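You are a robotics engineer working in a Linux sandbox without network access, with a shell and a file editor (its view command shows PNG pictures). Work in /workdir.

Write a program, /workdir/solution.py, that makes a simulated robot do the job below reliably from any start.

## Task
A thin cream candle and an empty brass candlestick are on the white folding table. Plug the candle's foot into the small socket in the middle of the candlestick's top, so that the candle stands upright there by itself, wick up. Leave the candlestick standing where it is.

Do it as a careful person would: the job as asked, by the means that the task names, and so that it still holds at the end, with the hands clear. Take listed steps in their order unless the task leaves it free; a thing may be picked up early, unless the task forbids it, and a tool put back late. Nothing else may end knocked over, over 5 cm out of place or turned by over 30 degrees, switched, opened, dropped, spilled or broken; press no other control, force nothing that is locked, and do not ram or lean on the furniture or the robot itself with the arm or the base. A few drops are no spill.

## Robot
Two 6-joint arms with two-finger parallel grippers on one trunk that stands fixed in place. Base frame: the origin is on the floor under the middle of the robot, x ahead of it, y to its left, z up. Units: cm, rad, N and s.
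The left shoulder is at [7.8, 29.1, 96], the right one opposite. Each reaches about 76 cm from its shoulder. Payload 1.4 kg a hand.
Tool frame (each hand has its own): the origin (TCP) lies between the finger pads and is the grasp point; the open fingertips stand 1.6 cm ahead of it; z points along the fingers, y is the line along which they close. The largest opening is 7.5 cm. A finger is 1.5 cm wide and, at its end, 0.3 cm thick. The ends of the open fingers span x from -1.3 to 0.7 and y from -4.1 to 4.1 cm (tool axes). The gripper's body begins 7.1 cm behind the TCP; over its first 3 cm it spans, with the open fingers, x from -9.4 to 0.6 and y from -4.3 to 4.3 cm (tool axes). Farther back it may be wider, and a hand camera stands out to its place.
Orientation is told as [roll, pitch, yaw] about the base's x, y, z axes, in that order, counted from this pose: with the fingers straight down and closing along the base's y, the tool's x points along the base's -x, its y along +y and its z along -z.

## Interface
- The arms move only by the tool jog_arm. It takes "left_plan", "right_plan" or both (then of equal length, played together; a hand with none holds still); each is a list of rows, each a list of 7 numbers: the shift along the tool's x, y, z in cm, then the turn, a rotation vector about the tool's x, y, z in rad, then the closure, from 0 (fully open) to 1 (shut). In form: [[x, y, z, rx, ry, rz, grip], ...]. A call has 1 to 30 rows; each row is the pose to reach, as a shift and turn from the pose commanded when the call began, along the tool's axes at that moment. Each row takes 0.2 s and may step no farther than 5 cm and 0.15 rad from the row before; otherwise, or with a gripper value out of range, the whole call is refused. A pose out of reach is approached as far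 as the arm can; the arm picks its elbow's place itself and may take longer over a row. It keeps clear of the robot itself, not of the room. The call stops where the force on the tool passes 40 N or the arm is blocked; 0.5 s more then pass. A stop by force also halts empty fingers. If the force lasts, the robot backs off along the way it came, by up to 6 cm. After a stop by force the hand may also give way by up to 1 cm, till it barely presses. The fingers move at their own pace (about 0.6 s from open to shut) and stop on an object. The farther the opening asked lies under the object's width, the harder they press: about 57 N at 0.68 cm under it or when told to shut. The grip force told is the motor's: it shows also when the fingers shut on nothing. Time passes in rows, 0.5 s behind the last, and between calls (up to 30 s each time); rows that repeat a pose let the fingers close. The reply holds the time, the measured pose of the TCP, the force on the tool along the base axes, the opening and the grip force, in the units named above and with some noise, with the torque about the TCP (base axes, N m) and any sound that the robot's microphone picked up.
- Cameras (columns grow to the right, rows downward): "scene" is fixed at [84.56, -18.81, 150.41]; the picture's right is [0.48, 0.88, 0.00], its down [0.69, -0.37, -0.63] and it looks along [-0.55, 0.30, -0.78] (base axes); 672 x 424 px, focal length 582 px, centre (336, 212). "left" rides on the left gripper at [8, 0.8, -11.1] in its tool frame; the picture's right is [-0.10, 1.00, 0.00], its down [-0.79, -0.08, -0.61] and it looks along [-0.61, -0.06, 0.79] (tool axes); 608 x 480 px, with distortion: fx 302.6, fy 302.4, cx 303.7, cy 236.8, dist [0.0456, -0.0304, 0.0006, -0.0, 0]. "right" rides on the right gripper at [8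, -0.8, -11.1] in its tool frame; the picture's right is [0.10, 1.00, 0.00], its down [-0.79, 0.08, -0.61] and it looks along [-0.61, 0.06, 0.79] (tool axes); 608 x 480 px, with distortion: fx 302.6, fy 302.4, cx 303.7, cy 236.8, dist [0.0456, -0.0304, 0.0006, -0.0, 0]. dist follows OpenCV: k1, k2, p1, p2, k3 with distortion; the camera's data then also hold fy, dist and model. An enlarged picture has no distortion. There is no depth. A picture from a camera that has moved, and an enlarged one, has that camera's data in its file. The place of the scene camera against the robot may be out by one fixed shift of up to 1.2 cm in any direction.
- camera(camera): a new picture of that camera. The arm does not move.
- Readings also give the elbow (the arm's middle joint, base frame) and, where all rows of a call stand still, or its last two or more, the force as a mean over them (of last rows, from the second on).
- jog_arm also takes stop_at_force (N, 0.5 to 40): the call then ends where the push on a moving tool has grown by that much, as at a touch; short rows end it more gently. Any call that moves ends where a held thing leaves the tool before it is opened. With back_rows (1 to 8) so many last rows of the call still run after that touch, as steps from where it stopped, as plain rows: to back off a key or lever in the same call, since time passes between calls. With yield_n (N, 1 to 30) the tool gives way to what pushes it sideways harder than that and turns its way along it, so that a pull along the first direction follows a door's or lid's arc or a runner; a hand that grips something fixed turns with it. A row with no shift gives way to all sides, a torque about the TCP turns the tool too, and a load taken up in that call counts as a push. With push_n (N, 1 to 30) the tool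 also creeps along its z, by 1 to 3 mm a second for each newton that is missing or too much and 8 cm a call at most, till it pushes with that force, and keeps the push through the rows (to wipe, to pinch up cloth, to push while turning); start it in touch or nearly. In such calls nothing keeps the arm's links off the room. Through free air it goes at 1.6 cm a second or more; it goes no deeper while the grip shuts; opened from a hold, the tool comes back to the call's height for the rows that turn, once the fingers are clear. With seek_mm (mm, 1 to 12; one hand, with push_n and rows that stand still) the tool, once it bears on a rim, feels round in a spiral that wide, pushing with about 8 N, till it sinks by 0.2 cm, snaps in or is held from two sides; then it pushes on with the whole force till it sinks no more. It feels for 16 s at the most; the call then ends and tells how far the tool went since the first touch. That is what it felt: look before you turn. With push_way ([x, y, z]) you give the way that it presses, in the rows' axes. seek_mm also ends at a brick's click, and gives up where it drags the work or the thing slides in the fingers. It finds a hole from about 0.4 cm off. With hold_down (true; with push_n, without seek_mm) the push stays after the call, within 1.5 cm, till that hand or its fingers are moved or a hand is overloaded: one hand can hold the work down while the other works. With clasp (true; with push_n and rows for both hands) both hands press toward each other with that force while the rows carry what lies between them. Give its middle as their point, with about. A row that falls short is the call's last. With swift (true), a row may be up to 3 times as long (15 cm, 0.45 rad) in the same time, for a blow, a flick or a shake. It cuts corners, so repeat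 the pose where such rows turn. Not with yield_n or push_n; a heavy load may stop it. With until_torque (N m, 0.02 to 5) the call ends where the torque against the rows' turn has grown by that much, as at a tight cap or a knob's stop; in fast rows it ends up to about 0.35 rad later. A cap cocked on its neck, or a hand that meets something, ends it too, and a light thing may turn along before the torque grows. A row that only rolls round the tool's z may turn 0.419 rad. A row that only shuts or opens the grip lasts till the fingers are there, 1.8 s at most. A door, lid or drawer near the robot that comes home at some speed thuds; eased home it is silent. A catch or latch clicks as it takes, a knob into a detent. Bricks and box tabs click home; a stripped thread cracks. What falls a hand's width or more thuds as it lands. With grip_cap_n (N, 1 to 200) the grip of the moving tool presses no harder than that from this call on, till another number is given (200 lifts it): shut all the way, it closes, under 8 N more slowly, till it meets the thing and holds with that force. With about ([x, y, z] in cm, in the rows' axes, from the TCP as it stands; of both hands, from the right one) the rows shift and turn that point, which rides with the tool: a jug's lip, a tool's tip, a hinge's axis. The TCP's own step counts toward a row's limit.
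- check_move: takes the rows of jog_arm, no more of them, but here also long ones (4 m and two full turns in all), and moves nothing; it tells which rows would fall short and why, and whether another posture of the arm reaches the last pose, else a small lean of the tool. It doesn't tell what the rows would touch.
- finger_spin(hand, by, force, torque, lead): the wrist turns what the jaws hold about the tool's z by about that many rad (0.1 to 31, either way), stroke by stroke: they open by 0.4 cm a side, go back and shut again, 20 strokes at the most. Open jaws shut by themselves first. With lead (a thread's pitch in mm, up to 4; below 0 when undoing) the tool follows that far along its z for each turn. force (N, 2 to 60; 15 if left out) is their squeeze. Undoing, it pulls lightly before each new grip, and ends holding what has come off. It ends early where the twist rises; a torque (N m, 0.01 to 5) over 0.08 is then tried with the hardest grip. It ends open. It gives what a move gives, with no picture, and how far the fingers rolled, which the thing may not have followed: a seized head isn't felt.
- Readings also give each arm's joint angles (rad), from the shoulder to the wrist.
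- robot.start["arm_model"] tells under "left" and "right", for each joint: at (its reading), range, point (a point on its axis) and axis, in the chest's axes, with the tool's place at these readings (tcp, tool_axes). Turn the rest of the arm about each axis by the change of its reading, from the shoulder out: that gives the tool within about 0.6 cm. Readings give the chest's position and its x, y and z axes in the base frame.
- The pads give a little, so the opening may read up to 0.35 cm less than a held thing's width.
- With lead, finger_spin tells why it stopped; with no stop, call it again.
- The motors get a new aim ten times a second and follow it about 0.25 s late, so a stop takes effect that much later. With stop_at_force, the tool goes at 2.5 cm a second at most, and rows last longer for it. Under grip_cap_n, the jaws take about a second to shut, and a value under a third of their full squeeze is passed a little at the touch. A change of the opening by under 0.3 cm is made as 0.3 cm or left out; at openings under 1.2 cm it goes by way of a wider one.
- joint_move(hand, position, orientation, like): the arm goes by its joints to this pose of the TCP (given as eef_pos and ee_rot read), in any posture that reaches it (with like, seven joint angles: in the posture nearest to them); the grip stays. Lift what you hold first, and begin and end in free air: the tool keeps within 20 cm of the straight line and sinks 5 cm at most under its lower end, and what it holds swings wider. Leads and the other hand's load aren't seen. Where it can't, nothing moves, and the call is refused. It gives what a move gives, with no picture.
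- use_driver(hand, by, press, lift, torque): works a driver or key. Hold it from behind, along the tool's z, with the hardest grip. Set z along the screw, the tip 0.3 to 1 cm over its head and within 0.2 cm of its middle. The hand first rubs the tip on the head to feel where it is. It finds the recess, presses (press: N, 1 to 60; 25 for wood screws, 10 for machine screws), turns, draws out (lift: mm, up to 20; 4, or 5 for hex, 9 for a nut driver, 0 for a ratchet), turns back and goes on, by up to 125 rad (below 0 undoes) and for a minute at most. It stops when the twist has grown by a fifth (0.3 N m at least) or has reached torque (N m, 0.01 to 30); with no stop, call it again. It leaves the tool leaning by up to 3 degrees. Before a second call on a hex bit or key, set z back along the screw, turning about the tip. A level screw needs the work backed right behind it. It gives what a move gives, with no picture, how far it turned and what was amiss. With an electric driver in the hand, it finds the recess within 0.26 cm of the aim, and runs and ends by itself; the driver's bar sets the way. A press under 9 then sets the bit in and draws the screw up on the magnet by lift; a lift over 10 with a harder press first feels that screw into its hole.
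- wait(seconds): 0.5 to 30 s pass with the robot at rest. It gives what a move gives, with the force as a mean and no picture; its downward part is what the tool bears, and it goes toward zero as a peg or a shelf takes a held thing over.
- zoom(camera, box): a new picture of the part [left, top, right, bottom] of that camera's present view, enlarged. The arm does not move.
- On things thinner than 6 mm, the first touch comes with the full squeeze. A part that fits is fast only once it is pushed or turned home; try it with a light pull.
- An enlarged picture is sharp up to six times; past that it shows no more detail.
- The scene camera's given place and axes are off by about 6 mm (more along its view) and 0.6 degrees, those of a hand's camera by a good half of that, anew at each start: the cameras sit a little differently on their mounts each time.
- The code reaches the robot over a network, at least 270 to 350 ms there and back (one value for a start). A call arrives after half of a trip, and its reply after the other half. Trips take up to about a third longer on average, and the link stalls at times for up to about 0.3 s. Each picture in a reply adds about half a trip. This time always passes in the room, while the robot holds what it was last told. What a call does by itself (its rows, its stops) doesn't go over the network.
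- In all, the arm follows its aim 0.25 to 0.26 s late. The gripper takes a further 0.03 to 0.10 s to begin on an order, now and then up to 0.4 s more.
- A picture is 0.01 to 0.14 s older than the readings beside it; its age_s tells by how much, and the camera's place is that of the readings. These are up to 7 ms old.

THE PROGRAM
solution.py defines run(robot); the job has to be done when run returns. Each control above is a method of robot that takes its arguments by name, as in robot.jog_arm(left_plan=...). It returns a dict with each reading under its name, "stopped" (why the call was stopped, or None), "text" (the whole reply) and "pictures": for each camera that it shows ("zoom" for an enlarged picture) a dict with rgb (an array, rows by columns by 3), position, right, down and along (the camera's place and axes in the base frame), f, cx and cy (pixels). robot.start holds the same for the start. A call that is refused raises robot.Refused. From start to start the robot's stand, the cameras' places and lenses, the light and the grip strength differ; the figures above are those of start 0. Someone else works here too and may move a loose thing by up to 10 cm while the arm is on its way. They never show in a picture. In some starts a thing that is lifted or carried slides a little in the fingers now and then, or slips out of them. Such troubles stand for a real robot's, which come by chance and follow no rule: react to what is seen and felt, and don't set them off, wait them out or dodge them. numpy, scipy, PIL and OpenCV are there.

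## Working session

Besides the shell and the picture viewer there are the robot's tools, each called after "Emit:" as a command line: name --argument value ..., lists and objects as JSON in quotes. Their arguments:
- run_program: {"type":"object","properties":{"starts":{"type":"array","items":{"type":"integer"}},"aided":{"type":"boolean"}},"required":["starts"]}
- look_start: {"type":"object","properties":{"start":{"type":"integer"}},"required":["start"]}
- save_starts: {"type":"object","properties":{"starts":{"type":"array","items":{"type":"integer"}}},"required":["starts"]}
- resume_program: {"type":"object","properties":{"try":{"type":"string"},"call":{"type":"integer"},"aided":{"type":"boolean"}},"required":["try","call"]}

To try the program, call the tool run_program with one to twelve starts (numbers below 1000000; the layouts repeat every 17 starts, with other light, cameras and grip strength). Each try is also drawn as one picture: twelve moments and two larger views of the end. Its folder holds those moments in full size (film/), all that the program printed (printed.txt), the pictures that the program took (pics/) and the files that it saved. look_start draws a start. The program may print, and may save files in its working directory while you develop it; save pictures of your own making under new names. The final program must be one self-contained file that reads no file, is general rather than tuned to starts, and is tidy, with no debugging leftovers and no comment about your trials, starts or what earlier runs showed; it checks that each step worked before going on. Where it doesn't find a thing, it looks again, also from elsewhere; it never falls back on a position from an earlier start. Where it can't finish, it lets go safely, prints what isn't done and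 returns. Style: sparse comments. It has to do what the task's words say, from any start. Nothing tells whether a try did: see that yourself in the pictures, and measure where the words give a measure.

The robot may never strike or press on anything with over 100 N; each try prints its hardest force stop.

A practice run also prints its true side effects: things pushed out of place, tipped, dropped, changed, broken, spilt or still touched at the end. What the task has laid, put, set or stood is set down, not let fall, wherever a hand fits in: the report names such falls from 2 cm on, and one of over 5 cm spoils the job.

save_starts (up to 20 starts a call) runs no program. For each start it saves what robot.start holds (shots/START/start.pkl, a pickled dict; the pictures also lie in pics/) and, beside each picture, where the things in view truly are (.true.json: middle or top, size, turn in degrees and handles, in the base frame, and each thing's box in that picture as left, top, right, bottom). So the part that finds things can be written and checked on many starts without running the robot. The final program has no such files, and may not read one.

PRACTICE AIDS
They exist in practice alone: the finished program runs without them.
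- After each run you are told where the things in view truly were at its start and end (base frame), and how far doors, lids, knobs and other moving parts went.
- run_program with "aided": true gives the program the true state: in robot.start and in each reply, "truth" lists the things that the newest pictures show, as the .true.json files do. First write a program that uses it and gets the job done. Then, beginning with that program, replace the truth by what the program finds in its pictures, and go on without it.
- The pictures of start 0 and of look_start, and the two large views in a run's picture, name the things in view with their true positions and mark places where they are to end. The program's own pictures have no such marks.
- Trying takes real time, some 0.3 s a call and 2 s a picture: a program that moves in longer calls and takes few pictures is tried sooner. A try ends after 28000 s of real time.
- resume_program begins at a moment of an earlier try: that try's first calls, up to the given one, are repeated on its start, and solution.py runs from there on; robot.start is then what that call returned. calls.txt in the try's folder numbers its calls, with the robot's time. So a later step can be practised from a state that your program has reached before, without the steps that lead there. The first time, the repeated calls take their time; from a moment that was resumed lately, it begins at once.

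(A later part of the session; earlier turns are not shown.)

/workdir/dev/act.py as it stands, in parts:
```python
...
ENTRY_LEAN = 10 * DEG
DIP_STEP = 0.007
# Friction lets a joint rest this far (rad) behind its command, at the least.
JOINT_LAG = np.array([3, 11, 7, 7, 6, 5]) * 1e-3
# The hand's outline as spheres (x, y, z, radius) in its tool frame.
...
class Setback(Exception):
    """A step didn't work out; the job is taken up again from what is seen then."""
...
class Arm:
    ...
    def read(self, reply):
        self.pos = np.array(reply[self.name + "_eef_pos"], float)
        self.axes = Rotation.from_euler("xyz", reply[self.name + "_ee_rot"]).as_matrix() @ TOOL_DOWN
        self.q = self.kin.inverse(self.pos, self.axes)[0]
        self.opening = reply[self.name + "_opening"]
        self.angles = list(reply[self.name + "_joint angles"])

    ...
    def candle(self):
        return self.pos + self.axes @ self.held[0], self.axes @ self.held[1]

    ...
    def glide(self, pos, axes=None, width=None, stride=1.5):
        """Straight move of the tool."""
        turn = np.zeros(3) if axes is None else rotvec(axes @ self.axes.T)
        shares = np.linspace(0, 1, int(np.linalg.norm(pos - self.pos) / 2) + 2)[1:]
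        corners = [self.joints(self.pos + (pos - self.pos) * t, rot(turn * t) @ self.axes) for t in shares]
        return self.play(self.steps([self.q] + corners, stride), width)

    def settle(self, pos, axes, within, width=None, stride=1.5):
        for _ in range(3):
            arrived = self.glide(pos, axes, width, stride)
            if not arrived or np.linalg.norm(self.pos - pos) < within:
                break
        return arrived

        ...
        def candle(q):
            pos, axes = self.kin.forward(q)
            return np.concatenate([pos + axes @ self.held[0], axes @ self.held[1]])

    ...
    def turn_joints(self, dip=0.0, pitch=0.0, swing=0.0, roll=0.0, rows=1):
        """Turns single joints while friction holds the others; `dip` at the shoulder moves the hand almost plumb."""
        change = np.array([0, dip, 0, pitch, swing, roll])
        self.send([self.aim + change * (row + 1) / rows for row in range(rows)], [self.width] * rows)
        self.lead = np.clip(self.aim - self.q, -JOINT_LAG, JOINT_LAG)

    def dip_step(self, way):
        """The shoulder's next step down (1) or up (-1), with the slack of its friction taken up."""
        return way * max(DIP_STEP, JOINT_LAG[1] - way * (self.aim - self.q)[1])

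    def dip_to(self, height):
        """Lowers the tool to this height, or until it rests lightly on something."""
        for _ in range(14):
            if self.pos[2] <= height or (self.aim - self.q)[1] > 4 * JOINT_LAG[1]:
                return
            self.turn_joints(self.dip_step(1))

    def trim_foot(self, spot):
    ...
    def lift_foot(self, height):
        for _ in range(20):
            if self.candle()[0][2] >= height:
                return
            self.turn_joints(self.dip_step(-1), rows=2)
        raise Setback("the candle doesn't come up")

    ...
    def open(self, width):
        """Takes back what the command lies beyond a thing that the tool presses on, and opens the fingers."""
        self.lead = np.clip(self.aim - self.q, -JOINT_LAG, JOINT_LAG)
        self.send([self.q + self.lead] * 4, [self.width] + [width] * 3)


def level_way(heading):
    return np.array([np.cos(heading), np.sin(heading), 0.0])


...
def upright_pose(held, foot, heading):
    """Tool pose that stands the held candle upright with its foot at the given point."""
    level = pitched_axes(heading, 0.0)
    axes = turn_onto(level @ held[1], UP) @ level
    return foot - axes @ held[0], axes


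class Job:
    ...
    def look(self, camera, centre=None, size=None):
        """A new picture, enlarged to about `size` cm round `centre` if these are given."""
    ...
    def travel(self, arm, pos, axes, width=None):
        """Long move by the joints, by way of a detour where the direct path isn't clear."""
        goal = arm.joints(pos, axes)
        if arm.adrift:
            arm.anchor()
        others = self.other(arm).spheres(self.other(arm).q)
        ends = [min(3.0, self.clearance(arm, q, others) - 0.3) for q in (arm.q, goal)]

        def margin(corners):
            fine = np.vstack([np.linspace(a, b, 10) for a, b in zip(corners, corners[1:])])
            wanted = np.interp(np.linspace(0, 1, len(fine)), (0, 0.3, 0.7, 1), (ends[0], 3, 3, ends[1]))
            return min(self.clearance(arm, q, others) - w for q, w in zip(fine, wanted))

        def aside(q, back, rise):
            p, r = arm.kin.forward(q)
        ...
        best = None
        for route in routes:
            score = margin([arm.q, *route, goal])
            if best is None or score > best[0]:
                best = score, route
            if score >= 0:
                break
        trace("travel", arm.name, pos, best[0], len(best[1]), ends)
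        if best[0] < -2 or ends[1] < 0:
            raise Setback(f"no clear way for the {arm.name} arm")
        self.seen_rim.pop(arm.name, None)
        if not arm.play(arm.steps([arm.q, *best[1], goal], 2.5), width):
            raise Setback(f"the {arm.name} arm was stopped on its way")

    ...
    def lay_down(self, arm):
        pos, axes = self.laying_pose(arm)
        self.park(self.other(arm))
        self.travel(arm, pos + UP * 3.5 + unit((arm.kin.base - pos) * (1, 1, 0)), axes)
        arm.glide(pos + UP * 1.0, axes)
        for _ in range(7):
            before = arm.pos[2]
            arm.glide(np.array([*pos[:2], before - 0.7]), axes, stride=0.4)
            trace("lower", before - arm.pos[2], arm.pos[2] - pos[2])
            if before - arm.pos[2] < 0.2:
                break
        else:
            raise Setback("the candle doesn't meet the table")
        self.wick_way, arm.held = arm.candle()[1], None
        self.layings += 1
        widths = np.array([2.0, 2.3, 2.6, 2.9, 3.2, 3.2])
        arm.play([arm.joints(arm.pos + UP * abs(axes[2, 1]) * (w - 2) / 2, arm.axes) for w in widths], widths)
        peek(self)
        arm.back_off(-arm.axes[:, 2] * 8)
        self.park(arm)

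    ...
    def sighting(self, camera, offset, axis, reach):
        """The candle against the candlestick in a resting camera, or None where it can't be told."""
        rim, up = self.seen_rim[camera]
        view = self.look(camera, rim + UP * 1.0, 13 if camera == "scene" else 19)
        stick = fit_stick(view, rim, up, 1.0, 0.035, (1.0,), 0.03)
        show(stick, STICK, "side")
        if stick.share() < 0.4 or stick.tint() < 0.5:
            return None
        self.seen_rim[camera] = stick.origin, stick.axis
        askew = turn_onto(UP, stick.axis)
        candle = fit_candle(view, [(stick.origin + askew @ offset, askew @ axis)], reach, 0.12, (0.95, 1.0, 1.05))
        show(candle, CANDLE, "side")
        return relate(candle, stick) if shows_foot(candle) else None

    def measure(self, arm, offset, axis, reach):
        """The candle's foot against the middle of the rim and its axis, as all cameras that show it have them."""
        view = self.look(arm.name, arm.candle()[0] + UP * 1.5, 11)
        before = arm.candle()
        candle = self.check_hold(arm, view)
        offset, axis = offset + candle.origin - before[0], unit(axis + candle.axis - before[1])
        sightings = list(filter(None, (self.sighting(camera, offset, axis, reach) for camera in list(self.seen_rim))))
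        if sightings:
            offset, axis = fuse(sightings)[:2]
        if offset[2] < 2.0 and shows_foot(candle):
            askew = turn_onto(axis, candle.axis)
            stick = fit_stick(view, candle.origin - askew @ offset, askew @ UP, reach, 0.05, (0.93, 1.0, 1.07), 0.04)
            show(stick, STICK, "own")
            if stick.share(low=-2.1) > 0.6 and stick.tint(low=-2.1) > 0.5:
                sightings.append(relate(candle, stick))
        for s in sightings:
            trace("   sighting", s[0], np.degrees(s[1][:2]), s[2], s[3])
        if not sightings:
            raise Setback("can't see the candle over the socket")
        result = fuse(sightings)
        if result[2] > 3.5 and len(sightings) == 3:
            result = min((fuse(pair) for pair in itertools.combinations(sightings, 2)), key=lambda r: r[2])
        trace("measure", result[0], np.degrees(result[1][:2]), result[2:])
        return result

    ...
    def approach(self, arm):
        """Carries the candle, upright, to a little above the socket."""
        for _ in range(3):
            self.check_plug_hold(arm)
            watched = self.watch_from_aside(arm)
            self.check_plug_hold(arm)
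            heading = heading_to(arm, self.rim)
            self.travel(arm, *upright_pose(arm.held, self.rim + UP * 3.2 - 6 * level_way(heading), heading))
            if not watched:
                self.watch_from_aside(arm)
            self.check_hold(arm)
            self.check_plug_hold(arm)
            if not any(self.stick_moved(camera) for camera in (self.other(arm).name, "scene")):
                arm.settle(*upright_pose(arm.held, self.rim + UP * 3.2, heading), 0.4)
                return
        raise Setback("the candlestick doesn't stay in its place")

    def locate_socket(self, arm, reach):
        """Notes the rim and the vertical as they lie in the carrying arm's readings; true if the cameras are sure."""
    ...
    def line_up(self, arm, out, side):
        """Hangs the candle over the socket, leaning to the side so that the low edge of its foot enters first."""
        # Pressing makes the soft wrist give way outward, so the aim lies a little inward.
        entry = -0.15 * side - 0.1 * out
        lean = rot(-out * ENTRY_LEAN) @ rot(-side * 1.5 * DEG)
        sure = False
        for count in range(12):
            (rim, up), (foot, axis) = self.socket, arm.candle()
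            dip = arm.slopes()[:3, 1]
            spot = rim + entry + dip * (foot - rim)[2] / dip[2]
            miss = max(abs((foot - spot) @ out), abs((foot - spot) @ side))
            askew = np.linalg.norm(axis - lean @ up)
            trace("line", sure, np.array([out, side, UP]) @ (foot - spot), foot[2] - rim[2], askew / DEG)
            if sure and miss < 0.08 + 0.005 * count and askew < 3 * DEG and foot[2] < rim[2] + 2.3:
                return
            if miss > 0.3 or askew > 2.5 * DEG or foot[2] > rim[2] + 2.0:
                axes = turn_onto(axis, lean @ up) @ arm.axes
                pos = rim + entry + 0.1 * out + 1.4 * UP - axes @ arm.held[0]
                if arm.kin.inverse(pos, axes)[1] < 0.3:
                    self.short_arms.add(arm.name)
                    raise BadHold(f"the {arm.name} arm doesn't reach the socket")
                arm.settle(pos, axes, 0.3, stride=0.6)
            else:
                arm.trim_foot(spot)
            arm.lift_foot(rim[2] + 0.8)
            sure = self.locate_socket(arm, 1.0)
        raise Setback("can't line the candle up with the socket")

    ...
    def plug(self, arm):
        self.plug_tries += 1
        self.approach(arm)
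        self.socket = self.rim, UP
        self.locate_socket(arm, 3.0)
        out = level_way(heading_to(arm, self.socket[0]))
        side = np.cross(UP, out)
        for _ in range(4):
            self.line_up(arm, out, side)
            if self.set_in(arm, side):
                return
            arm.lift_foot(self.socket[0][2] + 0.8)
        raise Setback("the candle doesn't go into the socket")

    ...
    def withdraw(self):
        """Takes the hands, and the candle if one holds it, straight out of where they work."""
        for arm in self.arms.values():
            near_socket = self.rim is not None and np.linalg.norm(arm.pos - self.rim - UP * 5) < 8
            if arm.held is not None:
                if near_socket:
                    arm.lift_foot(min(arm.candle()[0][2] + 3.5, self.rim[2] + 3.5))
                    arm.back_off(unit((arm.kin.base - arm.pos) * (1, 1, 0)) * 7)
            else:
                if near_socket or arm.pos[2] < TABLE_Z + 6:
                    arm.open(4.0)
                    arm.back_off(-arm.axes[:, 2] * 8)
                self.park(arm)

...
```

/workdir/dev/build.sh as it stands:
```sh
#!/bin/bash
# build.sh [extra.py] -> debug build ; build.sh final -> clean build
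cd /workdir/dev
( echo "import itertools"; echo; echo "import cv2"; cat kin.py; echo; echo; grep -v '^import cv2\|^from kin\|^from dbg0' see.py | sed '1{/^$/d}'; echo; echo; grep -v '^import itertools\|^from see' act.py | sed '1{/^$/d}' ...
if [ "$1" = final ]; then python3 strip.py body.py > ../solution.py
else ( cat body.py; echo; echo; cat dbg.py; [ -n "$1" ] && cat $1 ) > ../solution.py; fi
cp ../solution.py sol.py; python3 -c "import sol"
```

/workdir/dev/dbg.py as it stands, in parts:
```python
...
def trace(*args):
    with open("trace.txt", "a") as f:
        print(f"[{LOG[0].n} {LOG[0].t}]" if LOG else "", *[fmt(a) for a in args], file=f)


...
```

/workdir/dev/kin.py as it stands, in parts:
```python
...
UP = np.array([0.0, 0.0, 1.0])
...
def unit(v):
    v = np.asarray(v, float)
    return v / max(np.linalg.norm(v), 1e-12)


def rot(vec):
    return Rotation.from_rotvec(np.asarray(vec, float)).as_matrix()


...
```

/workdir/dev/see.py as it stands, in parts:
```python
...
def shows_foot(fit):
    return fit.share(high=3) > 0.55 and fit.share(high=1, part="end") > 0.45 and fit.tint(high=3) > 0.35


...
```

```bash
cd /workdir/runs; for d in 02[123]_*; do echo -n "$(grep -m1 'measure' $d/trace.txt | sed 's/.*measure \[\([^]]*\)\].*/\1/' | awk '{printf "%.1f", $3}') "; done; echo; grep -B22 -m1 'measure' 023_start39/trace.txt | cut -c1-190; echo; grep -B16 -m1 'measure' 023_start45/trace.txt | cut -c1-190
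```

```text
0.0 1.0 0.0 4.0 3.0 1.3  1.6 1.3 3.7 3.0 2.0 3.0 3.4 4.9 2.6 3.5 1.3 3.3 3.7  2.9 3.7 0.0 2.6 -0.4 3.7 2.7 0.9 0.1 3.1 3.6 1.8 2.6 4.3 1.9 
[19 28.1] sink 0.09 [-0.06 -0.09  1.21] [  5.  49.   3. -27.  10.  -2.]
[22 32.2]       fit hold candle right s0.68 t0.75 low0.95 top0.50 e1.0/0.9 [61.37 -1.18 80.73] [  0.37 -57.25  -2.18]
[22 32.2] held ([4.12 0.19 2.53] [-0.99 -0.   -0.13]) depth 2.00 1.87
[22 32.2] marks ((0.06 0.06) (False True))
[22 32.2] watch 12 8.57
[22 32.2] travel left [54.9  18.65 96.15] 5.57 0 (3.00 3.00)
[24 36.2]       fit find stick left s0.86 t0.79 cup0.80 [66.6   8.5  89.68] [ 1.1  -1.44 57.27]
[24 36.2] travel right [60.07  3.92 98.3 ] 0.24 0 (3.00 3.00)
[27 44.8]       fit hold candle right s0.74 t0.63 low0.95 top0.55 e1.0/1.0 [61.63  4.95 93.19] [ 0.81  0.59 57.29]
[27 44.8] held ([4.12 0.19 2.51] [-0.99 -0.   -0.13]) depth 1.98 1.87
[28 44.8]       fit find stick left s0.88 t0.79 cup0.93 [66.71  8.4  89.62] [ 1.22 -1.53 57.26]
[29 44.8]       fit find stick scene s0.83 t0.92 cup0.93 [68.13  6.8  91.45] [-0.5   0.69 57.29]
[31 49.3]       fit hold candle right s0.60 t0.61 low1.00 top0.25 e1.0/0.0 [66.63  8.28 93.78] [ 0.7   0.55 57.29]
[31 49.3] held ([4.13 0.19 2.46] [-0.99 -0.   -0.11]) depth 1.99 1.87
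[32 49.3]       fit side stick scene s0.79 t0.79 cup0.07 [69.73  6.88 92.46] [ 4.03  2.71 57.09]
[32 49.3]       fit side candle scene s0.67 t0.75 low0.95 top1.00 e1.0/0.0 [67.86  5.67 91.46] [ 3.39  3.37 57.1 ]
[33 49.3]       fit side stick left s0.85 t0.81 cup0.86 [67.72  9.18 89.85] [ 4.59  2.23 57.07]
[33 49.3]       fit side candle left s0.61 t0.77 low0.95 top0.50 e1.0/1.0 [66.6   7.05 89.63] [ 4.51  1.98 57.08]
[33 49.3]       fit own stick right s0.92 t0.68 cup0.93 [67.7  10.17 94.12] [ 0.05  0.03 57.3 ]
[33 49.3]    sighting [-1.79 -1.16 -1.18] [-0.64  0.65] [-0.44  0.63 -0.64] 64.97
[33 49.3]    sighting [-1.1  -2.11 -0.4 ] [-0.08 -0.26] [ 0.74 -0.64 -0.19] 30.15
[33 49.3]    sighting [-1.07 -1.89 -0.35] [0.65 0.52] [0.76 0.63 0.14] 15.77
[33 49.3] measure [-1.21 -2.   -0.37] [-0.13 -0.14] (0.69 0.05)

[28 40.5]       fit find stick left s0.82 t0.83 cup0.93 [67.03 13.89 91.51] [ 0.69  1.36 57.28]
[28 40.5] travel right [61.33  9.92 98.41] 1.15 0 (3.00 3.00)
[31 49.1]       fit hold candle right s0.70 t0.70 low1.00 top0.55 e1.0/1.0 [62.39 10.33 93.06] [-1.24 -1.61 57.26]
[31 49.1] held ([ 4.26 -0.04  1.97] [-0.98 -0.   -0.2 ]) depth 1.12 1.86
[32 49.1]       fit find stick left s0.85 t0.85 cup0.93 [67.05 13.85 91.5 ] [ 0.78  1.29 57.28]
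[33 49.1]       fit find stick scene s0.83 t0.90 cup0.93 [67.9  12.85 91.91] [ 0.    0.02 57.3 ]
[37 56.6]       fit hold candle right s0.64 t0.58 low1.00 top0.12 e0.5/0.0 [67.14 14.07 93.39] [ 3.85  3.02 57.09]
[37 56.6] held ([ 3.91 -0.04  1.75] [-0.99  0.   -0.12]) depth 1.28 1.86
[38 56.6]       fit side stick scene s0.78 t0.76 cup0.60 [68.04 11.91 92.63] [ 0.13 -0.   57.3 ]
[38 56.6]       fit side candle scene s0.50 t0.58 low0.95 top0.67 e1.0/0.0 [68.39 12.5  92.49] [ 1.89  6.2  56.93]
[39 56.6]       fit side stick left s0.97 t0.75 cup0.86 [66.59 14.17 91.65] [ 0.58  1.39 57.28]
[39 56.6]       fit side candle left s0.54 t0.80 low0.85 top0.65 e0.8/0.9 [67.33 14.27 91.68] [ 3.36  4.89 56.99]
[39 56.6]       fit own stick right s0.80 t0.75 cup1.00 [66.66 13.65 92.88] [-0.4  -2.23 57.25]
[39 56.6]    sighting [ 0.35  0.59 -0.14] [1.75 6.2 ] [-0.11  0.79 -0.6 ] 88.37
[39 56.6]    sighting [0.74 0.09 0.05] [2.79 3.5 ] [ 0.76 -0.63 -0.17] 30.25
[39 56.6]    sighting [0.49 0.44 0.5 ] [4.24 5.24] [0.77 0.63 0.04] 12.84
[39 56.6] measure [0.42 0.33 0.1 ] [2.03 4.15] (0.83 0.07)
```

```bash
cd /workdir/dev; python3 - <<'E'
s=open('act.py').read()
def rep(a,b):
    global s
    assert s.count(a)==1,(s.count(a),a)
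    s=s.replace(a,b)
rep('''        """Lowers the tool to this height, or until it rests lightly on something."""
        for _ in range(14):
            if self.pos[2] <= height or (self.aim - self.q)[1] > 4 * JOINT_LAG[1]:
                return
            self.turn_joints(self.dip_step(1))
''','''        """Lowers the tool to this height at most; true if it has come to rest lightly on something."""
        for _ in range(28):
            resting = (self.aim - self.q)[1] > 4 * JOINT_LAG[1]
            if resting or self.pos[2] <= height:
                return resting
            self.turn_joints(self.dip_step(1))
        return False
''')
rep('''        self.travel(arm, pos + UP * 3.5 + unit((arm.kin.base - pos) * (1, 1, 0)), axes)
        arm.glide(pos + UP * 1.0, axes)
        for _ in range(7):
            before = arm.pos[2]
            arm.glide(np.array([*pos[:2], before - 0.7]), axes, stride=0.4)
            trace("lower", before - arm.pos[2], arm.pos[2] - pos[2])
            if before - arm.pos[2] < 0.2:
                break
        else:
            raise Setback("the candle doesn't meet the table")
''','''        self.travel(arm, pos + UP * 4.5 + unit((arm.kin.base - pos) * (1, 1, 0)), axes)
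        arm.glide(pos + UP * 2.2, axes, stride=0.7)
        if not arm.dip_to(pos[2] - 2.5):
            raise Setback("the candle doesn't meet the table")
        trace("lower", arm.pos - pos)
''')
rep("DIP_STEP = 0.007\n","DIP_STEP = 0.007\nWANTED_GAP = 4.5\n")
rep("ends = [min(3.0, self.clearance","ends = [min(WANTED_GAP, self.clearance")
rep("(ends[0], 3, 3, ends[1])","(ends[0], WANTED_GAP, WANTED_GAP, ends[1])")
rep("if best[0] < -2 or ends[1] < 0:","if best[0] < 1.5 - WANTED_GAP or ends[1] < 0:")
rep("view = self.look(camera, rim + UP * 1.0, 13 if camera == \"scene\" else 19)",
    "view = self.look(camera, rim + UP + offset / 3, (11 if camera == \"scene\" else 17) + 1.5 * np.linalg.norm(offset))")
rep("""        view = self.look(arm.name, arm.candle()[0] + UP * 1.5, 11)
""","""        beyond = max(0, np.linalg.norm(offset) - 1.5)
        view = self.look(arm.name, arm.candle()[0] + UP * (1.5 - 0.4 * beyond), 11 + 1.2 * beyond)
""")
rep("if offset[2] < 2.0 and shows_foot(candle):","if shows_foot(candle):")
rep('''"""Carries the candle, upright, to a little above the socket."""''','''"""Carries the candle, upright, to where it is clear of the socket whatever the arm's sag."""''')
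rep("self.rim + UP * 3.2 - 6 * level_way(heading)","self.rim + UP * 5.5 - 5 * level_way(heading)")
rep("""                arm.settle(*upright_pose(arm.held, self.rim + UP * 3.2, heading), 0.4)
""","")
rep("self.locate_socket(arm, 3.0)","self.locate_socket(arm, 4.0)")
rep("""                pos = rim + entry + 0.1 * out + 1.4 * UP - axes @ arm.held[0]
""","""                height = 1.3 + 0.2 * np.linalg.norm(foot - rim - 1.3 * UP)
                pos = rim + entry + 0.1 * out + height * UP - axes @ arm.held[0]
""")
rep("""            sure = self.locate_socket(arm, 1.0)
""","""            sure = self.locate_socket(arm, 1.0 if sure else 2.0)
""")
rep("arm.lift_foot(min(arm.candle()[0][2] + 3.5, self.rim[2] + 3.5))","arm.lift_foot(arm.candle()[0][2] + 3.5)")
open('act.py','w').write(s)
E
./build.sh; grep -n "def measure" -A32 act.py
```

```text
722:    def measure(self, arm, offset, axis, reach):
723-        """The candle's foot against the middle of the rim and its axis, as all cameras that show it have them."""
724-        beyond = max(0, np.linalg.norm(offset) - 1.5)
725-        view = self.look(arm.name, arm.candle()[0] + UP * (1.5 - 0.4 * beyond), 11 + 1.2 * beyond)
726-        before = arm.candle()
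727-        candle = self.check_hold(arm, view)
728-        offset, axis = offset + candle.origin - before[0], unit(axis + candle.axis - before[1])
729-        sightings = list(filter(None, (self.sighting(camera, offset, axis, reach) for camera in list(self.seen_rim))))
730-        if sightings:
731-            offset, axis = fuse(sightings)[:2]
732-        if shows_foot(candle):
733-            askew = turn_onto(axis, candle.axis)
734-            stick = fit_stick(view, candle.origin - askew @ offset, askew @ UP, reach, 0.05, (0.93, 1.0, 1.07), 0.04)
735-            show(stick, STICK, "own")
736-            if stick.share(low=-2.1) > 0.6 and stick.tint(low=-2.1) > 0.5:
737-                sightings.append(relate(candle, stick))
738-        for s in sightings:
739-            trace("   sighting", s[0], np.degrees(s[1][:2]), s[2], s[3])
740-        if not sightings:
741-            raise Setback("can't see the candle over the socket")
742-        result = fuse(sightings)
743-        if result[2] > 3.5 and len(sightings) == 3:
744-            result = min((fuse(pair) for pair in itertools.combinations(sightings, 2)), key=lambda r: r[2])
745-        trace("measure", result[0], np.degrees(result[1][:2]), result[2:])
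746-        return result
747-
748-    def check_plug_hold(self, arm):
749-        foot, axis = arm.held
750-        if not (3.1 < -foot @ axis < 7.5 and axis[0] < -0.8 and np.isfinite(self.socket_strain(arm, arm.held, 0.5))):
751-            raise BadHold("this hold doesn't serve for the socket")
752-
753-    def approach(self, arm):
754-        """Carries the candle, upright, to where it is clear of the socket whatever the arm's sag."""
```

Emit:
run_program --starts '[39,45,21,27,46,53]'

```text
start 39: the program ran to its end; ended at 104 s after 77 calls; force stops 0; side effects: none; picture: runs/024_start39/film.png
truly, at the start (base frame, cm): wax candle middle [60.0, -5.8, 77.0], turned 0.0 degrees; brass candlestick middle [67.0, 8.0, 83.3], turned 0.0 degrees
truly, at the end (base frame, cm): wax candle middle [66.9, 8.0, 93.3], turned 47.0 degrees; brass candlestick middle [67.0, 8.0, 83.3], turned 0.0 degrees
Done: the candle stands in the candlestick.

start 45: the program ran to its end; ended at 148 s after 104 calls; force stops 0; side effects: none; picture: runs/024_start45/film.png
truly, at the start (base frame, cm): wax candle middle [60.0, -0.8, 77.0], turned 0.0 degrees; brass candlestick middle [67.0, 13.0, 83.3], turned 0.0 degrees
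truly, at the end (base frame, cm): wax candle middle [67.0, 13.0, 93.3], turned 42.0 degrees; brass candlestick middle [67.0, 13.0, 83.3], turned 0.0 degrees
Trying again: the candle slipped out of the fingers
While clearing up: the right arm was stopped on its way
Done: the candle stands in the candlestick.

start 21: the program ran to its end; ended at 115 s after 83 calls; force stops 0; side effects: none; picture: runs/024_start21/film.png
truly, at the start (base frame, cm): wax candle middle [55.0, -5.8, 77.0], turned 0.0 degrees; brass candlestick middle [62.0, 8.0, 83.3], turned 0.0 degrees
truly, at the end (base frame, cm): wax candle middle [62.0, 8.0, 93.3], turned 155.0 degrees; brass candlestick middle [62.0, 8.0, 83.3], turned 0.0 degrees
Done: the candle stands in the candlestick.

start 27: the program ran to its end; ended at 176 s after 124 calls; force stops 0; side effects: none; picture: runs/024_start27/film.png
truly, at the start (base frame, cm): wax candle middle [65.0, -5.8, 77.0], turned 0.0 degrees; brass candlestick middle [72.0, 8.0, 83.3], turned 0.0 degrees
truly, at the end (base frame, cm): wax candle middle [72.0, 8.0, 93.3], turned 31.0 degrees; brass candlestick middle [72.0, 8.0, 83.3], turned 0.0 degrees
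Done: the candle stands in the candlestick.

start 46: the program ran to its end; ended at 172 s after 120 calls; force stops 0; side effects: none; picture: runs/024_start46/film.png
truly, at the start (base frame, cm): wax candle middle [65.0, -5.8, 77.0], turned 0.0 degrees; brass candlestick middle [72.0, 8.0, 83.3], turned 0.0 degrees
truly, at the end (base frame, cm): wax candle middle [71.9, 8.0, 93.3], turned 57.0 degrees; brass candlestick middle [71.9, 8.0, 83.3], turned 0.0 degrees
Done: the candle stands in the candlestick.

start 53: the program ran to its end; ended at 186 s after 130 calls; force stops 0; side effects: none; picture: runs/024_start53/film.png
truly, at the start (base frame, cm): wax candle middle [65.0, -5.8, 77.0], turned 0.0 degrees; brass candlestick middle [72.0, 8.0, 83.3], turned 0.0 degrees
truly, at the end (base frame, cm): wax candle middle [72.0, 8.0, 93.3], turned 48.0 degrees; brass candlestick middle [72.0, 8.0, 83.3], turned 0.0 degrees
Done: the candle stands in the candlestick.
```

```bash
cd /workdir/runs; for d in 024_*; do echo == $d; grep 'measure\|lower\|RESULT\|travel' $d/trace.txt | sed 's/^\[[0-9]* [0-9.]*\] //; s/travel \([a-z]\)[a-z]* \[[^]]*\]/T\1/; s/  */ /g; s/measure \(\[[^]]*\]\) \[[^]]*\]/M\1/' | tr '\n' '|'; echo; done; grep -v '      fit\|sighting' 024_start45/trace.txt | cut -c1-220 | head -30
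```

```text
== 024_start21
Tl 1.72 0 (4.50 4.50)|Tr 16.47 0 (4.50 4.50)|Tr 4.18 0 (4.50 4.50)|Tl 5.83 0 (4.50 4.50)|Tr 0.89 1 (4.50 4.50)|M[-2.83 -1.37 5.2 ] (0.00 1.13)|M[ 0.04 -0.33 2.15] (0.31 0.06)|M[ 0.11 -0.08 1.56] (0.44 0.05)|RESULT True 2.39|Tr 2.50 0 (4.50 4.50)|Tl 11.45 0 (4.50 4.50)|
== 024_start27
Tl 22.92 0 (4.50 4.50)|Tr 3.44 0 (4.50 4.50)|Tr 0.51 0 (4.50 4.50)|lower [0.06 0.59 0.62]|Tr 4.67 0 (4.50 4.50)|Tr 20.48 0 (4.50 4.50)|Tr 20.67 0 (4.50 4.50)|Tl 6.02 0 (4.50 4.50)|Tr 1.27 0 (4.50 4.50)|Tl 1.23 1 (4.50 4.50)|M[-5.73 0.34 7.08] (0.00 1.12)|M[0.09 0.16 2.94] (0.23 0.08)|M[ 0.02 -0.08 1.69] (0.44 0.06)|RESULT True 2.11|Tr 5.42 0 (4.50 4.50)|Tl 0.30 0 (3.74 4.50)|
== 024_start39
Tl 2.39 0 (4.50 4.50)|Tr 5.27 0 (4.50 4.50)|Tl 4.38 0 (4.50 4.50)|Tr 0.90 1 (4.50 4.50)|M[-4.28 -4.06 2.28] (0.75 0.10)|M[ 0.19 -0.01 2.45] (0.90 0.05)|M[0.17 0.04 1.63] (0.95 0.04)|M[-0.05 -0.3 0.87] (0.84 0.03)|M[-0.05 -0.15 0.76] (0.77 0.03)|RESULT True 2.35|Tr 0.30 0 (3.97 4.50)|Tl 7.78 0 (4.50 4.50)|
== 024_start45
Tl 22.88 0 (4.50 4.50)|Tr 4.99 0 (4.50 4.50)|Tr 1.49 0 (4.50 4.50)|right cut short stopped in row 1 (right hand): the held thing left the tool; the commanded pose is now the measured one ()|Tr 1.55 0 (4.50 4.50)|Tr 4.99 0 (4.50 4.50)|Tl 4.64 0 (4.50 4.50)|Tr 0.42 1 (4.50 4.50)|M[-3.29 -2.94 2.51] (0.42 0.08)|M[ 0.16 -0.01 2.51] (0.72 0.05)|M[ 0.06 -0.27 1.35] (0.71 0.04)|M[ 0.09 -0.3 1.27] (0.86 0.04)|M[ 0.01 -0.19 1.23] (0.56 0.04)|RESULT True 2.28|Tr 1.25 0 (4.50 4.50)|Tl 8.83 0 (4.50 4.50)|
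== 024_start46
Tr 4.50 0 (4.50 4.50)|Tr 1.41 0 (4.50 4.50)|lower [0.5 0.86 0.5 ]|Tr 4.46 0 (4.50 4.50)|Tl 5.86 0 (4.50 4.50)|Tl 1.41 1 (4.50 4.50)|Tr 1.56 0 (4.50 4.50)|M[-4.19 2.31 3.45] (0.32 0.22)|M[0.12 0.26 2.47] (0.92 0.05)|M[ 0.05 -0.05 1.81] (0.76 0.05)|M[-0.05 -0.17 1.22] (0.43 0.04)|RESULT True 2.10|Tr 0.92 0 (4.50 4.50)|Tl 2.18 0 (4.50 4.50)|
== 024_start53
Tl 0.30 0 (3.49 4.50)|Tr 15.10 0 (4.50 4.50)|Tr 4.50 0 (4.50 4.50)|Tr 1.04 0 (4.50 4.50)|lower [-0.27 0.22 -0.4 ]|Tr 4.74 0 (4.50 4.50)|Tr 20.39 0 (4.50 4.50)|Tr 20.55 0 (4.50 4.50)|Tl 6.01 0 (4.50 4.50)|Tr 0.30 0 (4.50 2.92)|Tl 0.26 2 (3.58 4.50)|M[-4.04 3.4 4.38] (0.00 1.11)|M[-0.07 0.1 2.47] (0.37 0.07)|M[-0.01 -0.17 1.47] (0.38 0.05)|RESULT True 2.18|Tr 3.18 0 (4.50 4.50)|Tl 1.62 0 (4.50 4.50)|
[3 0.0] survey [67.79 13.66 90.7 ] ([60.77  4.38 77.  ] [ 0. -1. -0.] True)
[3 0.0] grasp True right 32.64
[3 0.0] travel left [ 35.68  25.45 103.  ] 22.88 0 (4.50 4.50)
[4 5.4] travel right [57.55 -1.08 85.87] 4.99 0 (4.50 4.50)
[8 10.5] hover 21.59 (4.30 0.12 0.35 1) [60.45  4.8  78.33] [-0.01 -1.   -0.06]
[10 14.7] pick 2.60 [60.42  4.37 78.31] [-0.01 -1.   -0.07] [-0.58 -0.14  4.25]
[12 17.2] pick 0.70 [60.33  4.29 78.31] [-0.01 -1.   -0.07] [-0.3  -0.43  2.38]
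[21 28.5] sink -0.47 [ 0.11 -0.17  1.04] [-1. 51. 10. -8. 11. -3.]
[22 31.0] sink 0.07 [-0.1  -0.05  1.29] [ 3. 48.  4.  2. 16. -6.]
[24 35.2] SETBACK the candle slipped out of the fingers
[24 35.2] travel right [ 35.68 -25.45 103.  ] 1.49 0 (4.50 4.50)
[25 36.4] right cut short stopped in row 1 (right hand): the held thing left the tool; the commanded pose is now the measured one ()
[25 36.4] travel right [ 35.68 -25.45 103.  ] 1.55 0 (4.50 4.50)
[29 42.0] survey [67.79 13.66 90.7 ] ([60.96  3.89 77.  ] [ 0.01 -1.   -0.  ] True)
[29 42.0] grasp True right 31.99
[29 42.0] travel right [57.78 -1.59 85.87] 4.99 0 (4.50 4.50)
[33 50.2] hover 21.14 (4.30 0.12 0.35 1) [60.63  4.33 78.28] [-0.   -1.   -0.06]
[35 54.2] pick 2.60 [60.55  3.93 78.32] [-0.01 -1.   -0.07] [-0.39 -0.05  4.17]
[37 56.7] pick 0.70 [60.48  3.82 78.37] [-0.   -1.   -0.08] [-0.19  0.01  2.07]
[46 67.9] sink -0.47 [ 0.02 -0.17  1.04] [ 3. 48. 16. -8. 17. -2.]
[48 71.6] sink -0.03 [-0.02 -0.05  1.2 ] [ 4. 48. 16. -3. 19.  2.]
[51 75.8] held ([ 4.31 -0.05  1.7 ] [-0.99  0.   -0.15]) depth 1.04 1.86
[51 75.8] marks ((0.08 0.06) (False True))
[51 75.8] watch 12 9.14
[51 75.8] travel left [53.84 23.9  96.15] 4.64 0 (4.50 4.50)
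[53 79.5] travel right [ 62.18  10.46 100.72] 0.42 1 (4.50 4.50)
[56 88.1] held ([ 4.29 -0.03  1.83] [-0.99 -0.   -0.16]) depth 1.11 1.86
[59 88.1] held ([ 4.29 -0.04  1.8 ] [-0.99 -0.   -0.16]) depth 1.10 1.86
[61 88.1] measure [-3.29 -2.94  2.51] [2.17 4.12] (0.42 0.08)
[62 94.1] line False [-4.31 -0.31  0.  ] 2.51 9.72
```

View /workdir/runs/024_start45/film.png

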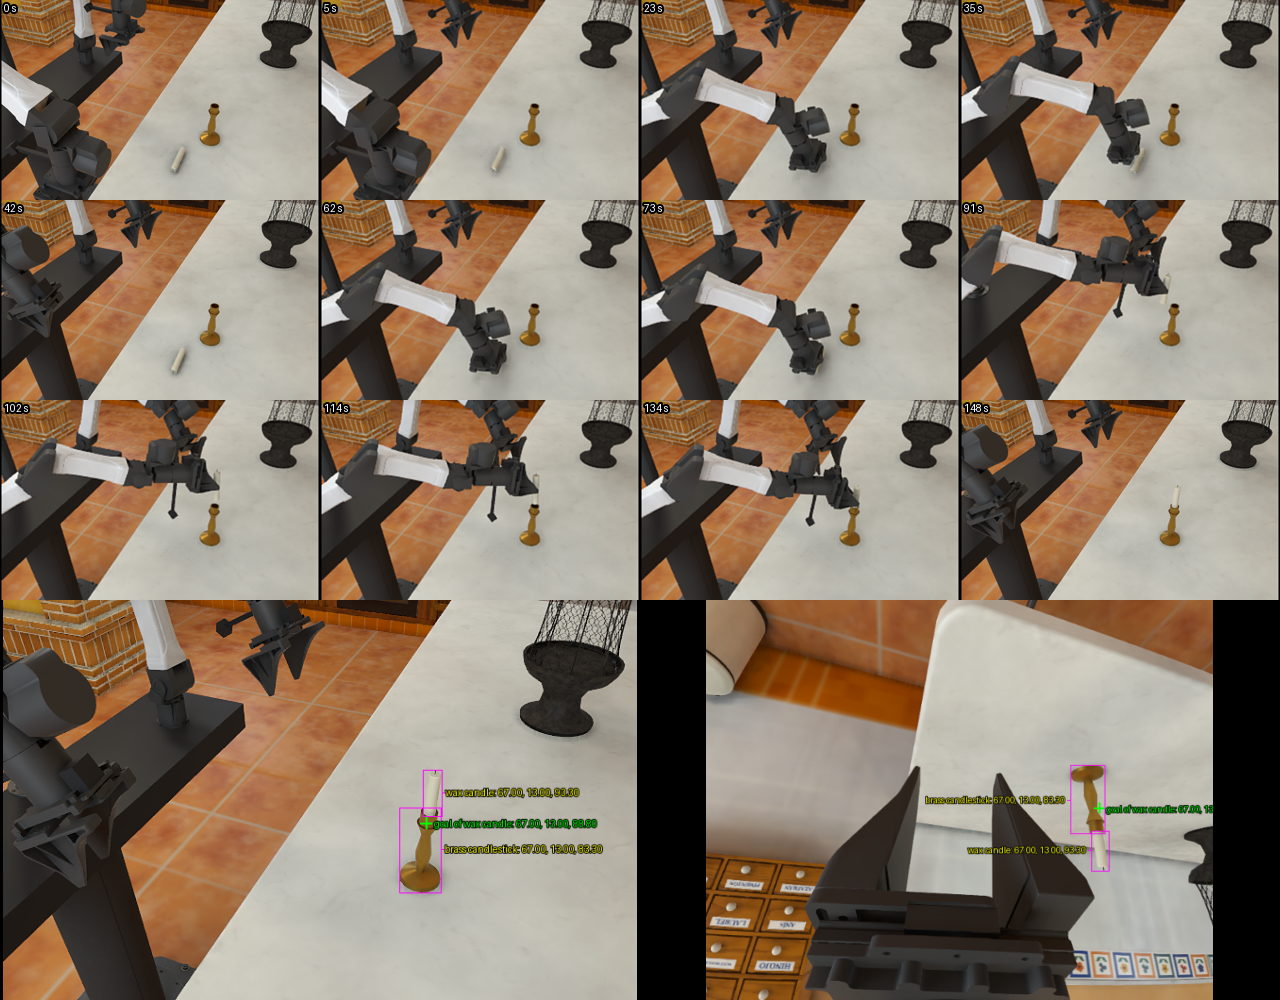

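```bash
cd /workdir/runs; python3 - <<'E'
import re,glob,numpy as np
def vec(s): return np.array([float(x) for x in s.split()])
for d in sorted(glob.glob('02[1-9]_*')):
    t=open(d+'/trace.txt').read()
    m=re.search(r'survey \[[^]]*\] \(\[([^]]*)\]',t); h=re.search(r'hover [^[]*\[([^]]*)\]',t)
    if m and h:
        dd=np.linalg.norm((vec(m[1])-vec(h[1]))[:2])
        if dd>2.2 or 'moved' in t: print(d,round(dd,1),'moved' in t, t.count('] hover'))
E
for d in 024_start21 024_start27 024_start53; do grep -B9 -m1 measure $d/trace.txt | cut -c1-170; echo; done
```

```text
021_start27 3.8 False 12
022_start27 4.2 False 2
022_start34 2.8 False 1
024_start27 4.1 False 2
[51 67.6]       fit find stick scene s0.38 t0.66 cup0.92 [62.75  7.72 90.97] [-0.79 -0.26 57.29]
[52 67.6]       fit find stick scene s0.39 t0.68 cup0.83 [62.83  7.76 91.09] [-0.77 -0.25 57.29]
[53 67.6]       fit find stick scene s0.41 t0.66 cup0.92 [62.59  7.65 90.72] [-0.96 -0.27 57.29]
[54 67.6]       fit hold candle right s0.54 t0.63 low0.81 top0.61 e1.0/1.0 [58.42  5.51 95.88] [ 0.38  0.18 57.29]
[54 67.6] held ([ 4.66 -0.1  -0.22] [-0.99  0.   -0.12]) depth -0.80 1.89
[55 67.6]       fit side stick left s0.93 t0.86 cup0.86 [62.06  8.58 91.1 ] [ 2.01  2.25 57.22]
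[55 67.6]       fit side candle left s0.66 t0.77 low0.95 top0.95 e1.0/1.0 [59.42  7.41 96.45] [ 6.02 -0.09 56.98]
[55 67.6]       fit own stick right s0.00 t0.00 cup0.00 [62.48  7.26 90.57] [-5.22  4.78 56.86]
[55 67.6]    sighting [-2.83 -1.37  5.2 ] [ 4.02 -2.33] [ 0.72 -0.67 -0.16] 33.09
[55 67.6] measure [-2.83 -1.37  5.2 ] [ 4.02 -2.33] (0.00 1.13)

[88 128.7]       fit find stick right s0.83 t0.82 cup0.86 [71.82  7.58 90.5 ] [ 4.47 -1.83 57.09]
[89 128.7]       fit find stick scene s0.09 t0.33 cup0.00 [72.62  8.78 92.31] [ 0.87 -1.39 57.27]
[91 128.7]       fit hold candle left s0.59 t0.76 low1.00 top0.35 e1.0/1.0 [67.48  8.95 95.99] [ 0.74 -0.01 57.29]
[91 128.7] held ([ 4.24  0.34 -0.14] [-0.99 -0.01  0.13]) depth 0.42 1.87
[92 128.7]       fit side stick scene s0.00 t0.01 cup0.00 [72.66  8.8  92.24] [-0.09  0.23 57.3 ]
[93 128.7]       fit side stick right s0.96 t0.82 cup0.86 [71.68  7.36 90.55] [ 4.28 -2.08 57.1 ]
[93 128.7]       fit side candle right s0.43 t0.76 low0.62 top0.50 e1.0/0.0 [66.5   7.44 98.05] [ 3.92 -0.86 57.15]
[93 128.7]       fit own stick left s0.00 t0.00 cup0.00 [74.23  8.46 88.63] [ 1.8   1.53 57.25]
[93 128.7]    sighting [-5.73  0.34  7.08] [-0.36  1.22] [ 0.55  0.82 -0.19] 32.43
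[93 128.7] measure [-5.73  0.34  7.08] [-0.36  1.22] (0.00 1.12)

[97 136.1]       fit find stick scene s0.48 t0.76 cup0.83 [72.69  8.25 93.03] [-0.3  -0.29 57.29]
[98 136.1]       fit find stick scene s0.49 t0.76 cup0.92 [72.75  8.2  93.13] [-0.23 -0.27 57.29]
[99 136.1]       fit find stick scene s0.49 t0.75 cup0.92 [72.69  8.24 93.04] [-0.29 -0.27 57.29]
[100 136.1]       fit hold candle left s0.54 t0.75 low0.73 top0.35 e0.5/0.9 [68.8  11.15 95.6 ] [ 0.53  0.29 57.29]
[100 136.1] held ([ 4.6  -0.08  0.66] [-0.99 -0.01  0.11]) depth 1.16 1.86
[101 136.1]       fit side stick right s0.96 t0.85 cup0.87 [72.44  8.34 90.79] [ 1.38 -1.57 57.26]
[101 136.1]       fit side candle right s0.64 t0.80 low0.85 top0.67 e1.0/1.0 [68.51 11.62 95.36] [ 2.2  -0.57 57.25]
[101 136.1]       fit own stick left s0.00 t0.00 cup0.00 [73.96  7.26 91.21] [ 1.    1.85 57.26]
[101 136.1]    sighting [-4.04  3.4   4.38] [0.81 1.  ] [ 0.54  0.82 -0.21] 32.39
[101 136.1] measure [-4.04  3.4   4.38] [0.81 1.  ] (0.00 1.11)
```

```bash
cd /workdir/dev; python3 - <<'E'
s=open('act.py').read()
def rep(a,b):
    global s
    assert s.count(a)==1,(s.count(a),a)
    s=s.replace(a,b)
rep("""        beyond = max(0, np.linalg.norm(offset) - 1.5)
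        view = self.look(arm.name, arm.candle()[0] + UP * (1.5 - 0.4 * beyond), 11 + 1.2 * beyond)
""","""        view = self.look(arm.name, arm.candle()[0] + UP * 1.5, 11)
""")
rep("        if shows_foot(candle):\n            askew","        if offset[2] < 2.8 and shows_foot(candle):\n            askew")
open('act.py','w').write(s)
E
cat > xd.py <<'E'

_run = run
def run(robot):
    rng = np.random.default_rng(int(np.asarray(robot.start["pictures"]["scene"]["rgb"], np.int64).sum()))
    mode = MODES[rng.integers(len(MODES))]
    shift = level_way(rng.uniform(0, 2 * np.pi)) * rng.uniform(5, 10)
    print("mode", mode, shift)
    done = []
    def fake_stick(job):
        job.rim = job.rim + shift
        job.seen_rim = {k: (v[0] + shift, v[1]) for k, v in job.seen_rim.items()}
        trace("FAKE stick", job.rim)
    def after(cls, name, fn):
        old = getattr(cls, name)
        def new(self, *a, **k):
            r = old(self, *a, **k)
            if not done:
                done.append(1)
                r = fn(self, r, *a)
            return r
        setattr(cls, name, new)
    if mode == "candle":
        after(Job, "survey", lambda job, r: (r[0] + shift, rot(UP * rng.uniform(-0.5, 0.5)) @ r[1]))
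    if mode == "stick1":
        after(Job, "survey", lambda job, r: (fake_stick(job), r)[1])
    if mode == "stick2":
        after(Job, "watch_from_aside", lambda job, r, arm: (fake_stick(job), r)[1])
    if mode == "slide":
        def slide(job, r, arm):
            foot, axis = arm.held
            t = rot([0, rng.choice([-1, 1]) * 0.2, 0])
            arm.held = t @ foot + axis * rng.choice([-1.2, 1.2]), t @ axis
            return r
        after(Job, "watch_from_aside", slide)
    if mode == "drop":
        old = Arm.play
        def play(self, path, widths=None):
            if self.held is not None and len(path) > 14 and not done:
                done.append(1)
                k = int(len(path) * rng.uniform(0.3, 1.0))
                print("drop at", k, len(path))
                w = np.zeros(len(path) + 4)
                w[max(k - 2, 0):k + 1] = 2.6
                return old(self, np.vstack([path] + [path[-1:]] * 4), w)
            return old(self, path, widths)
        Arm.play = play
    _run(robot)
E
(echo 'MODES=["candle","stick1","stick2","slide"]'; cat xd.py) > xd1.py; ./build.sh xd1.py
```

```text
(no output)
```

Emit:
run_program --starts '[54,55,56,57,58,59,60,61,62,63,64,65]' --aided true

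```text
start 54: the program ran to its end; ended at 189 s after 136 calls; force stops 0; side effects: none; picture: runs/025_start54/film.png
truly, at the start (base frame, cm): wax candle middle [60.0, -0.8, 77.0], turned 0.0 degrees; brass candlestick middle [67.0, 13.0, 83.3], turned 0.0 degrees
truly, at the end (base frame, cm): wax candle middle [66.9, 13.0, 93.3], turned 111.0 degrees; brass candlestick middle [67.0, 13.0, 83.3], turned 0.0 degrees
mode slide [-8.53  3.05  0.  ]
Trying again: this hold doesn't serve for the socket
Done: the candle stands in the candlestick.

start 55: the program ran to its end; ended at 117 s after 87 calls; force stops 0; side effects: none; picture: runs/025_start55/film.png
truly, at the start (base frame, cm): wax candle middle [55.0, -5.8, 77.0], turned 0.0 degrees; brass candlestick middle [62.0, 8.0, 83.3], turned 0.0 degrees
truly, at the end (base frame, cm): wax candle middle [61.9, 8.0, 93.3], turned 127.0 degrees; brass candlestick middle [61.9, 8.0, 83.3], turned 0.0 degrees
mode stick2 [-1.86 -5.04  0.  ]
Done: the candle stands in the candlestick.

start 56: the program ran to its end; ended at 138 s after 104 calls; force stops 0; side effects: none; picture: runs/025_start56/film.png
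truly, at the start (base frame, cm): wax candle middle [60.0, -5.8, 77.0], turned 0.0 degrees; brass candlestick middle [67.0, 8.0, 83.3], turned 0.0 degrees
truly, at the end (base frame, cm): wax candle middle [67.0, 8.0, 93.3], turned 91.0 degrees; brass candlestick middle [67.0, 8.0, 83.3], turned 0.0 degrees
mode candle [-6.27 -3.96  0.  ]
Trying again: no grasp from here
Done: the candle stands in the candlestick.

start 57: the program ran to its end; ended at 97 s after 71 calls; force stops 0; side effects: none; picture: runs/025_start57/film.png
truly, at the start (base frame, cm): wax candle middle [65.0, -5.8, 77.0], turned 0.0 degrees; brass candlestick middle [72.0, 8.0, 83.3], turned 0.0 degrees
truly, at the end (base frame, cm): wax candle middle [72.0, 8.0, 93.3], turned 62.0 degrees; brass candlestick middle [72.0, 8.0, 83.3], turned 0.0 degrees
mode slide [-4.03 -6.16  0.  ]
Done: the candle stands in the candlestick.

start 58: the program ran to its end; ended at 209 s after 135 calls; force stops 0; side effects: none; picture: runs/025_start58/film.png
truly, at the start (base frame, cm): wax candle middle [60.0, -0.8, 77.0], turned 0.0 degrees; brass candlestick middle [67.0, 13.0, 83.3], turned 0.0 degrees
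truly, at the end (base frame, cm): wax candle middle [67.1, 13.0, 93.3], turned 57.0 degrees; brass candlestick middle [67.0, 13.0, 83.3], turned 0.0 degrees
mode slide [ 6.35 -6.71  0.  ]
Trying again: this hold doesn't serve for the socket
Done: the candle stands in the candlestick.

start 59: the program ran to its end; ended at 111 s after 87 calls; force stops 0; side effects: none; picture: runs/025_start59/film.png
truly, at the start (base frame, cm): wax candle middle [55.0, -5.8, 77.0], turned 0.0 degrees; brass candlestick middle [62.0, 8.0, 83.3], turned 0.0 degrees
truly, at the end (base frame, cm): wax candle middle [62.0, 8.0, 93.3], turned 128.0 degrees; brass candlestick middle [62.0, 8.0, 83.3], turned 0.0 degrees
mode stick2 [2.96 5.23 0.  ]
Done: the candle stands in the candlestick.

start 60: the program ran to its end; ended at 212 s after 152 calls; force stops 0; side effects: none; picture: runs/025_start60/film.png
truly, at the start (base frame, cm): wax candle middle [60.0, -5.8, 77.0], turned 0.0 degrees; brass candlestick middle [67.0, 8.0, 83.3], turned 0.0 degrees
truly, at the end (base frame, cm): wax candle middle [67.0, 8.0, 93.3], turned 121.0 degrees; brass candlestick middle [67.0, 8.0, 83.3], turned 0.0 degrees
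mode candle [5.37 0.23 0.  ]
Done: the candle stands in the candlestick.

start 61: the program ran to its end; ended at 200 s after 90 calls; force stops 0; side effects: none; picture: runs/025_start61/film.png
truly, at the start (base frame, cm): wax candle middle [65.0, -5.8, 77.0], turned 0.0 degrees; brass candlestick middle [72.0, 8.0, 83.3], turned 0.0 degrees
truly, at the end (base frame, cm): wax candle middle [65.0, -5.8, 77.0], turned 0.0 degrees; brass candlestick middle [72.0, 8.0, 83.3], turned 0.0 degrees
mode slide [-6.03  2.79  0.  ]
Trying again: the candle isn't where it was
Trying again: the candle isn't where it was
Trying again: the candle isn't where it was
Trying again: the candle isn't where it was
Trying again: the candle isn't where it was
Trying again: the candle isn't where it was
Trying again: no grasp from here
Trying again: the candle isn't where it was
Trying again: the candle isn't where it was
Trying again: the candle isn't where it was
Trying again: the candle isn't where it was
Trying again: the candle isn't where it was
Not done, the candle isn't plugged into the candlestick: the candle isn't where it was

start 62: the program ran to its end; ended at 199 s after 142 calls; force stops 0; side effects: none; picture: runs/025_start62/film.png
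truly, at the start (base frame, cm): wax candle middle [60.0, -0.8, 77.0], turned 0.0 degrees; brass candlestick middle [67.0, 13.0, 83.3], turned 0.0 degrees
truly, at the end (base frame, cm): wax candle middle [67.0, 13.0, 93.3], turned 149.0 degrees; brass candlestick middle [67.0, 13.0, 83.3], turned 0.0 degrees
mode stick2 [2.51 6.3  0.  ]
Trying again: this hold doesn't serve for the socket
Done: the candle stands in the candlestick.

start 63: the program ran to its end; ended at 219 s after 165 calls; force stops 0; side effects: none; picture: runs/025_start63/film.png
truly, at the start (base frame, cm): wax candle middle [65.0, -5.8, 77.0], turned 0.0 degrees; brass candlestick middle [72.0, 8.0, 83.3], turned 0.0 degrees
truly, at the end (base frame, cm): wax candle middle [71.9, 8.0, 93.3], turned 68.0 degrees; brass candlestick middle [71.9, 8.0, 83.3], turned 0.0 degrees
mode stick2 [-7.59 -6.29  0.  ]
Done: the candle stands in the candlestick.

start 64: the program ran to its end; ended at 260 s after 195 calls; force stops 0; side effects: none; picture: runs/025_start64/film.png
truly, at the start (base frame, cm): wax candle middle [60.0, -0.8, 77.0], turned 0.0 degrees; brass candlestick middle [67.0, 13.0, 83.3], turned 0.0 degrees
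truly, at the end (base frame, cm): wax candle middle [66.9, 13.0, 93.3], turned 21.0 degrees; brass candlestick middle [66.9, 13.0, 83.3], turned 0.0 degrees
mode stick1 [-4.67 -5.26  0.  ]
Trying again: the right arm doesn't reach the socket
Done: the candle stands in the candlestick.

start 65: the program ran to its end; ended at 113 s after 84 calls; force stops 0; side effects: none; picture: runs/025_start65/film.png
truly, at the start (base frame, cm): wax candle middle [65.0, -5.8, 77.0], turned 0.0 degrees; brass candlestick middle [72.0, 8.0, 83.3], turned 0.0 degrees
truly, at the end (base frame, cm): wax candle middle [71.9, 8.0, 93.3], turned 104.0 degrees; brass candlestick middle [72.0, 8.0, 83.3], turned 0.0 degrees
mode slide [-2.41 -8.34  0.  ]
Done: the candle stands in the candlestick.
```

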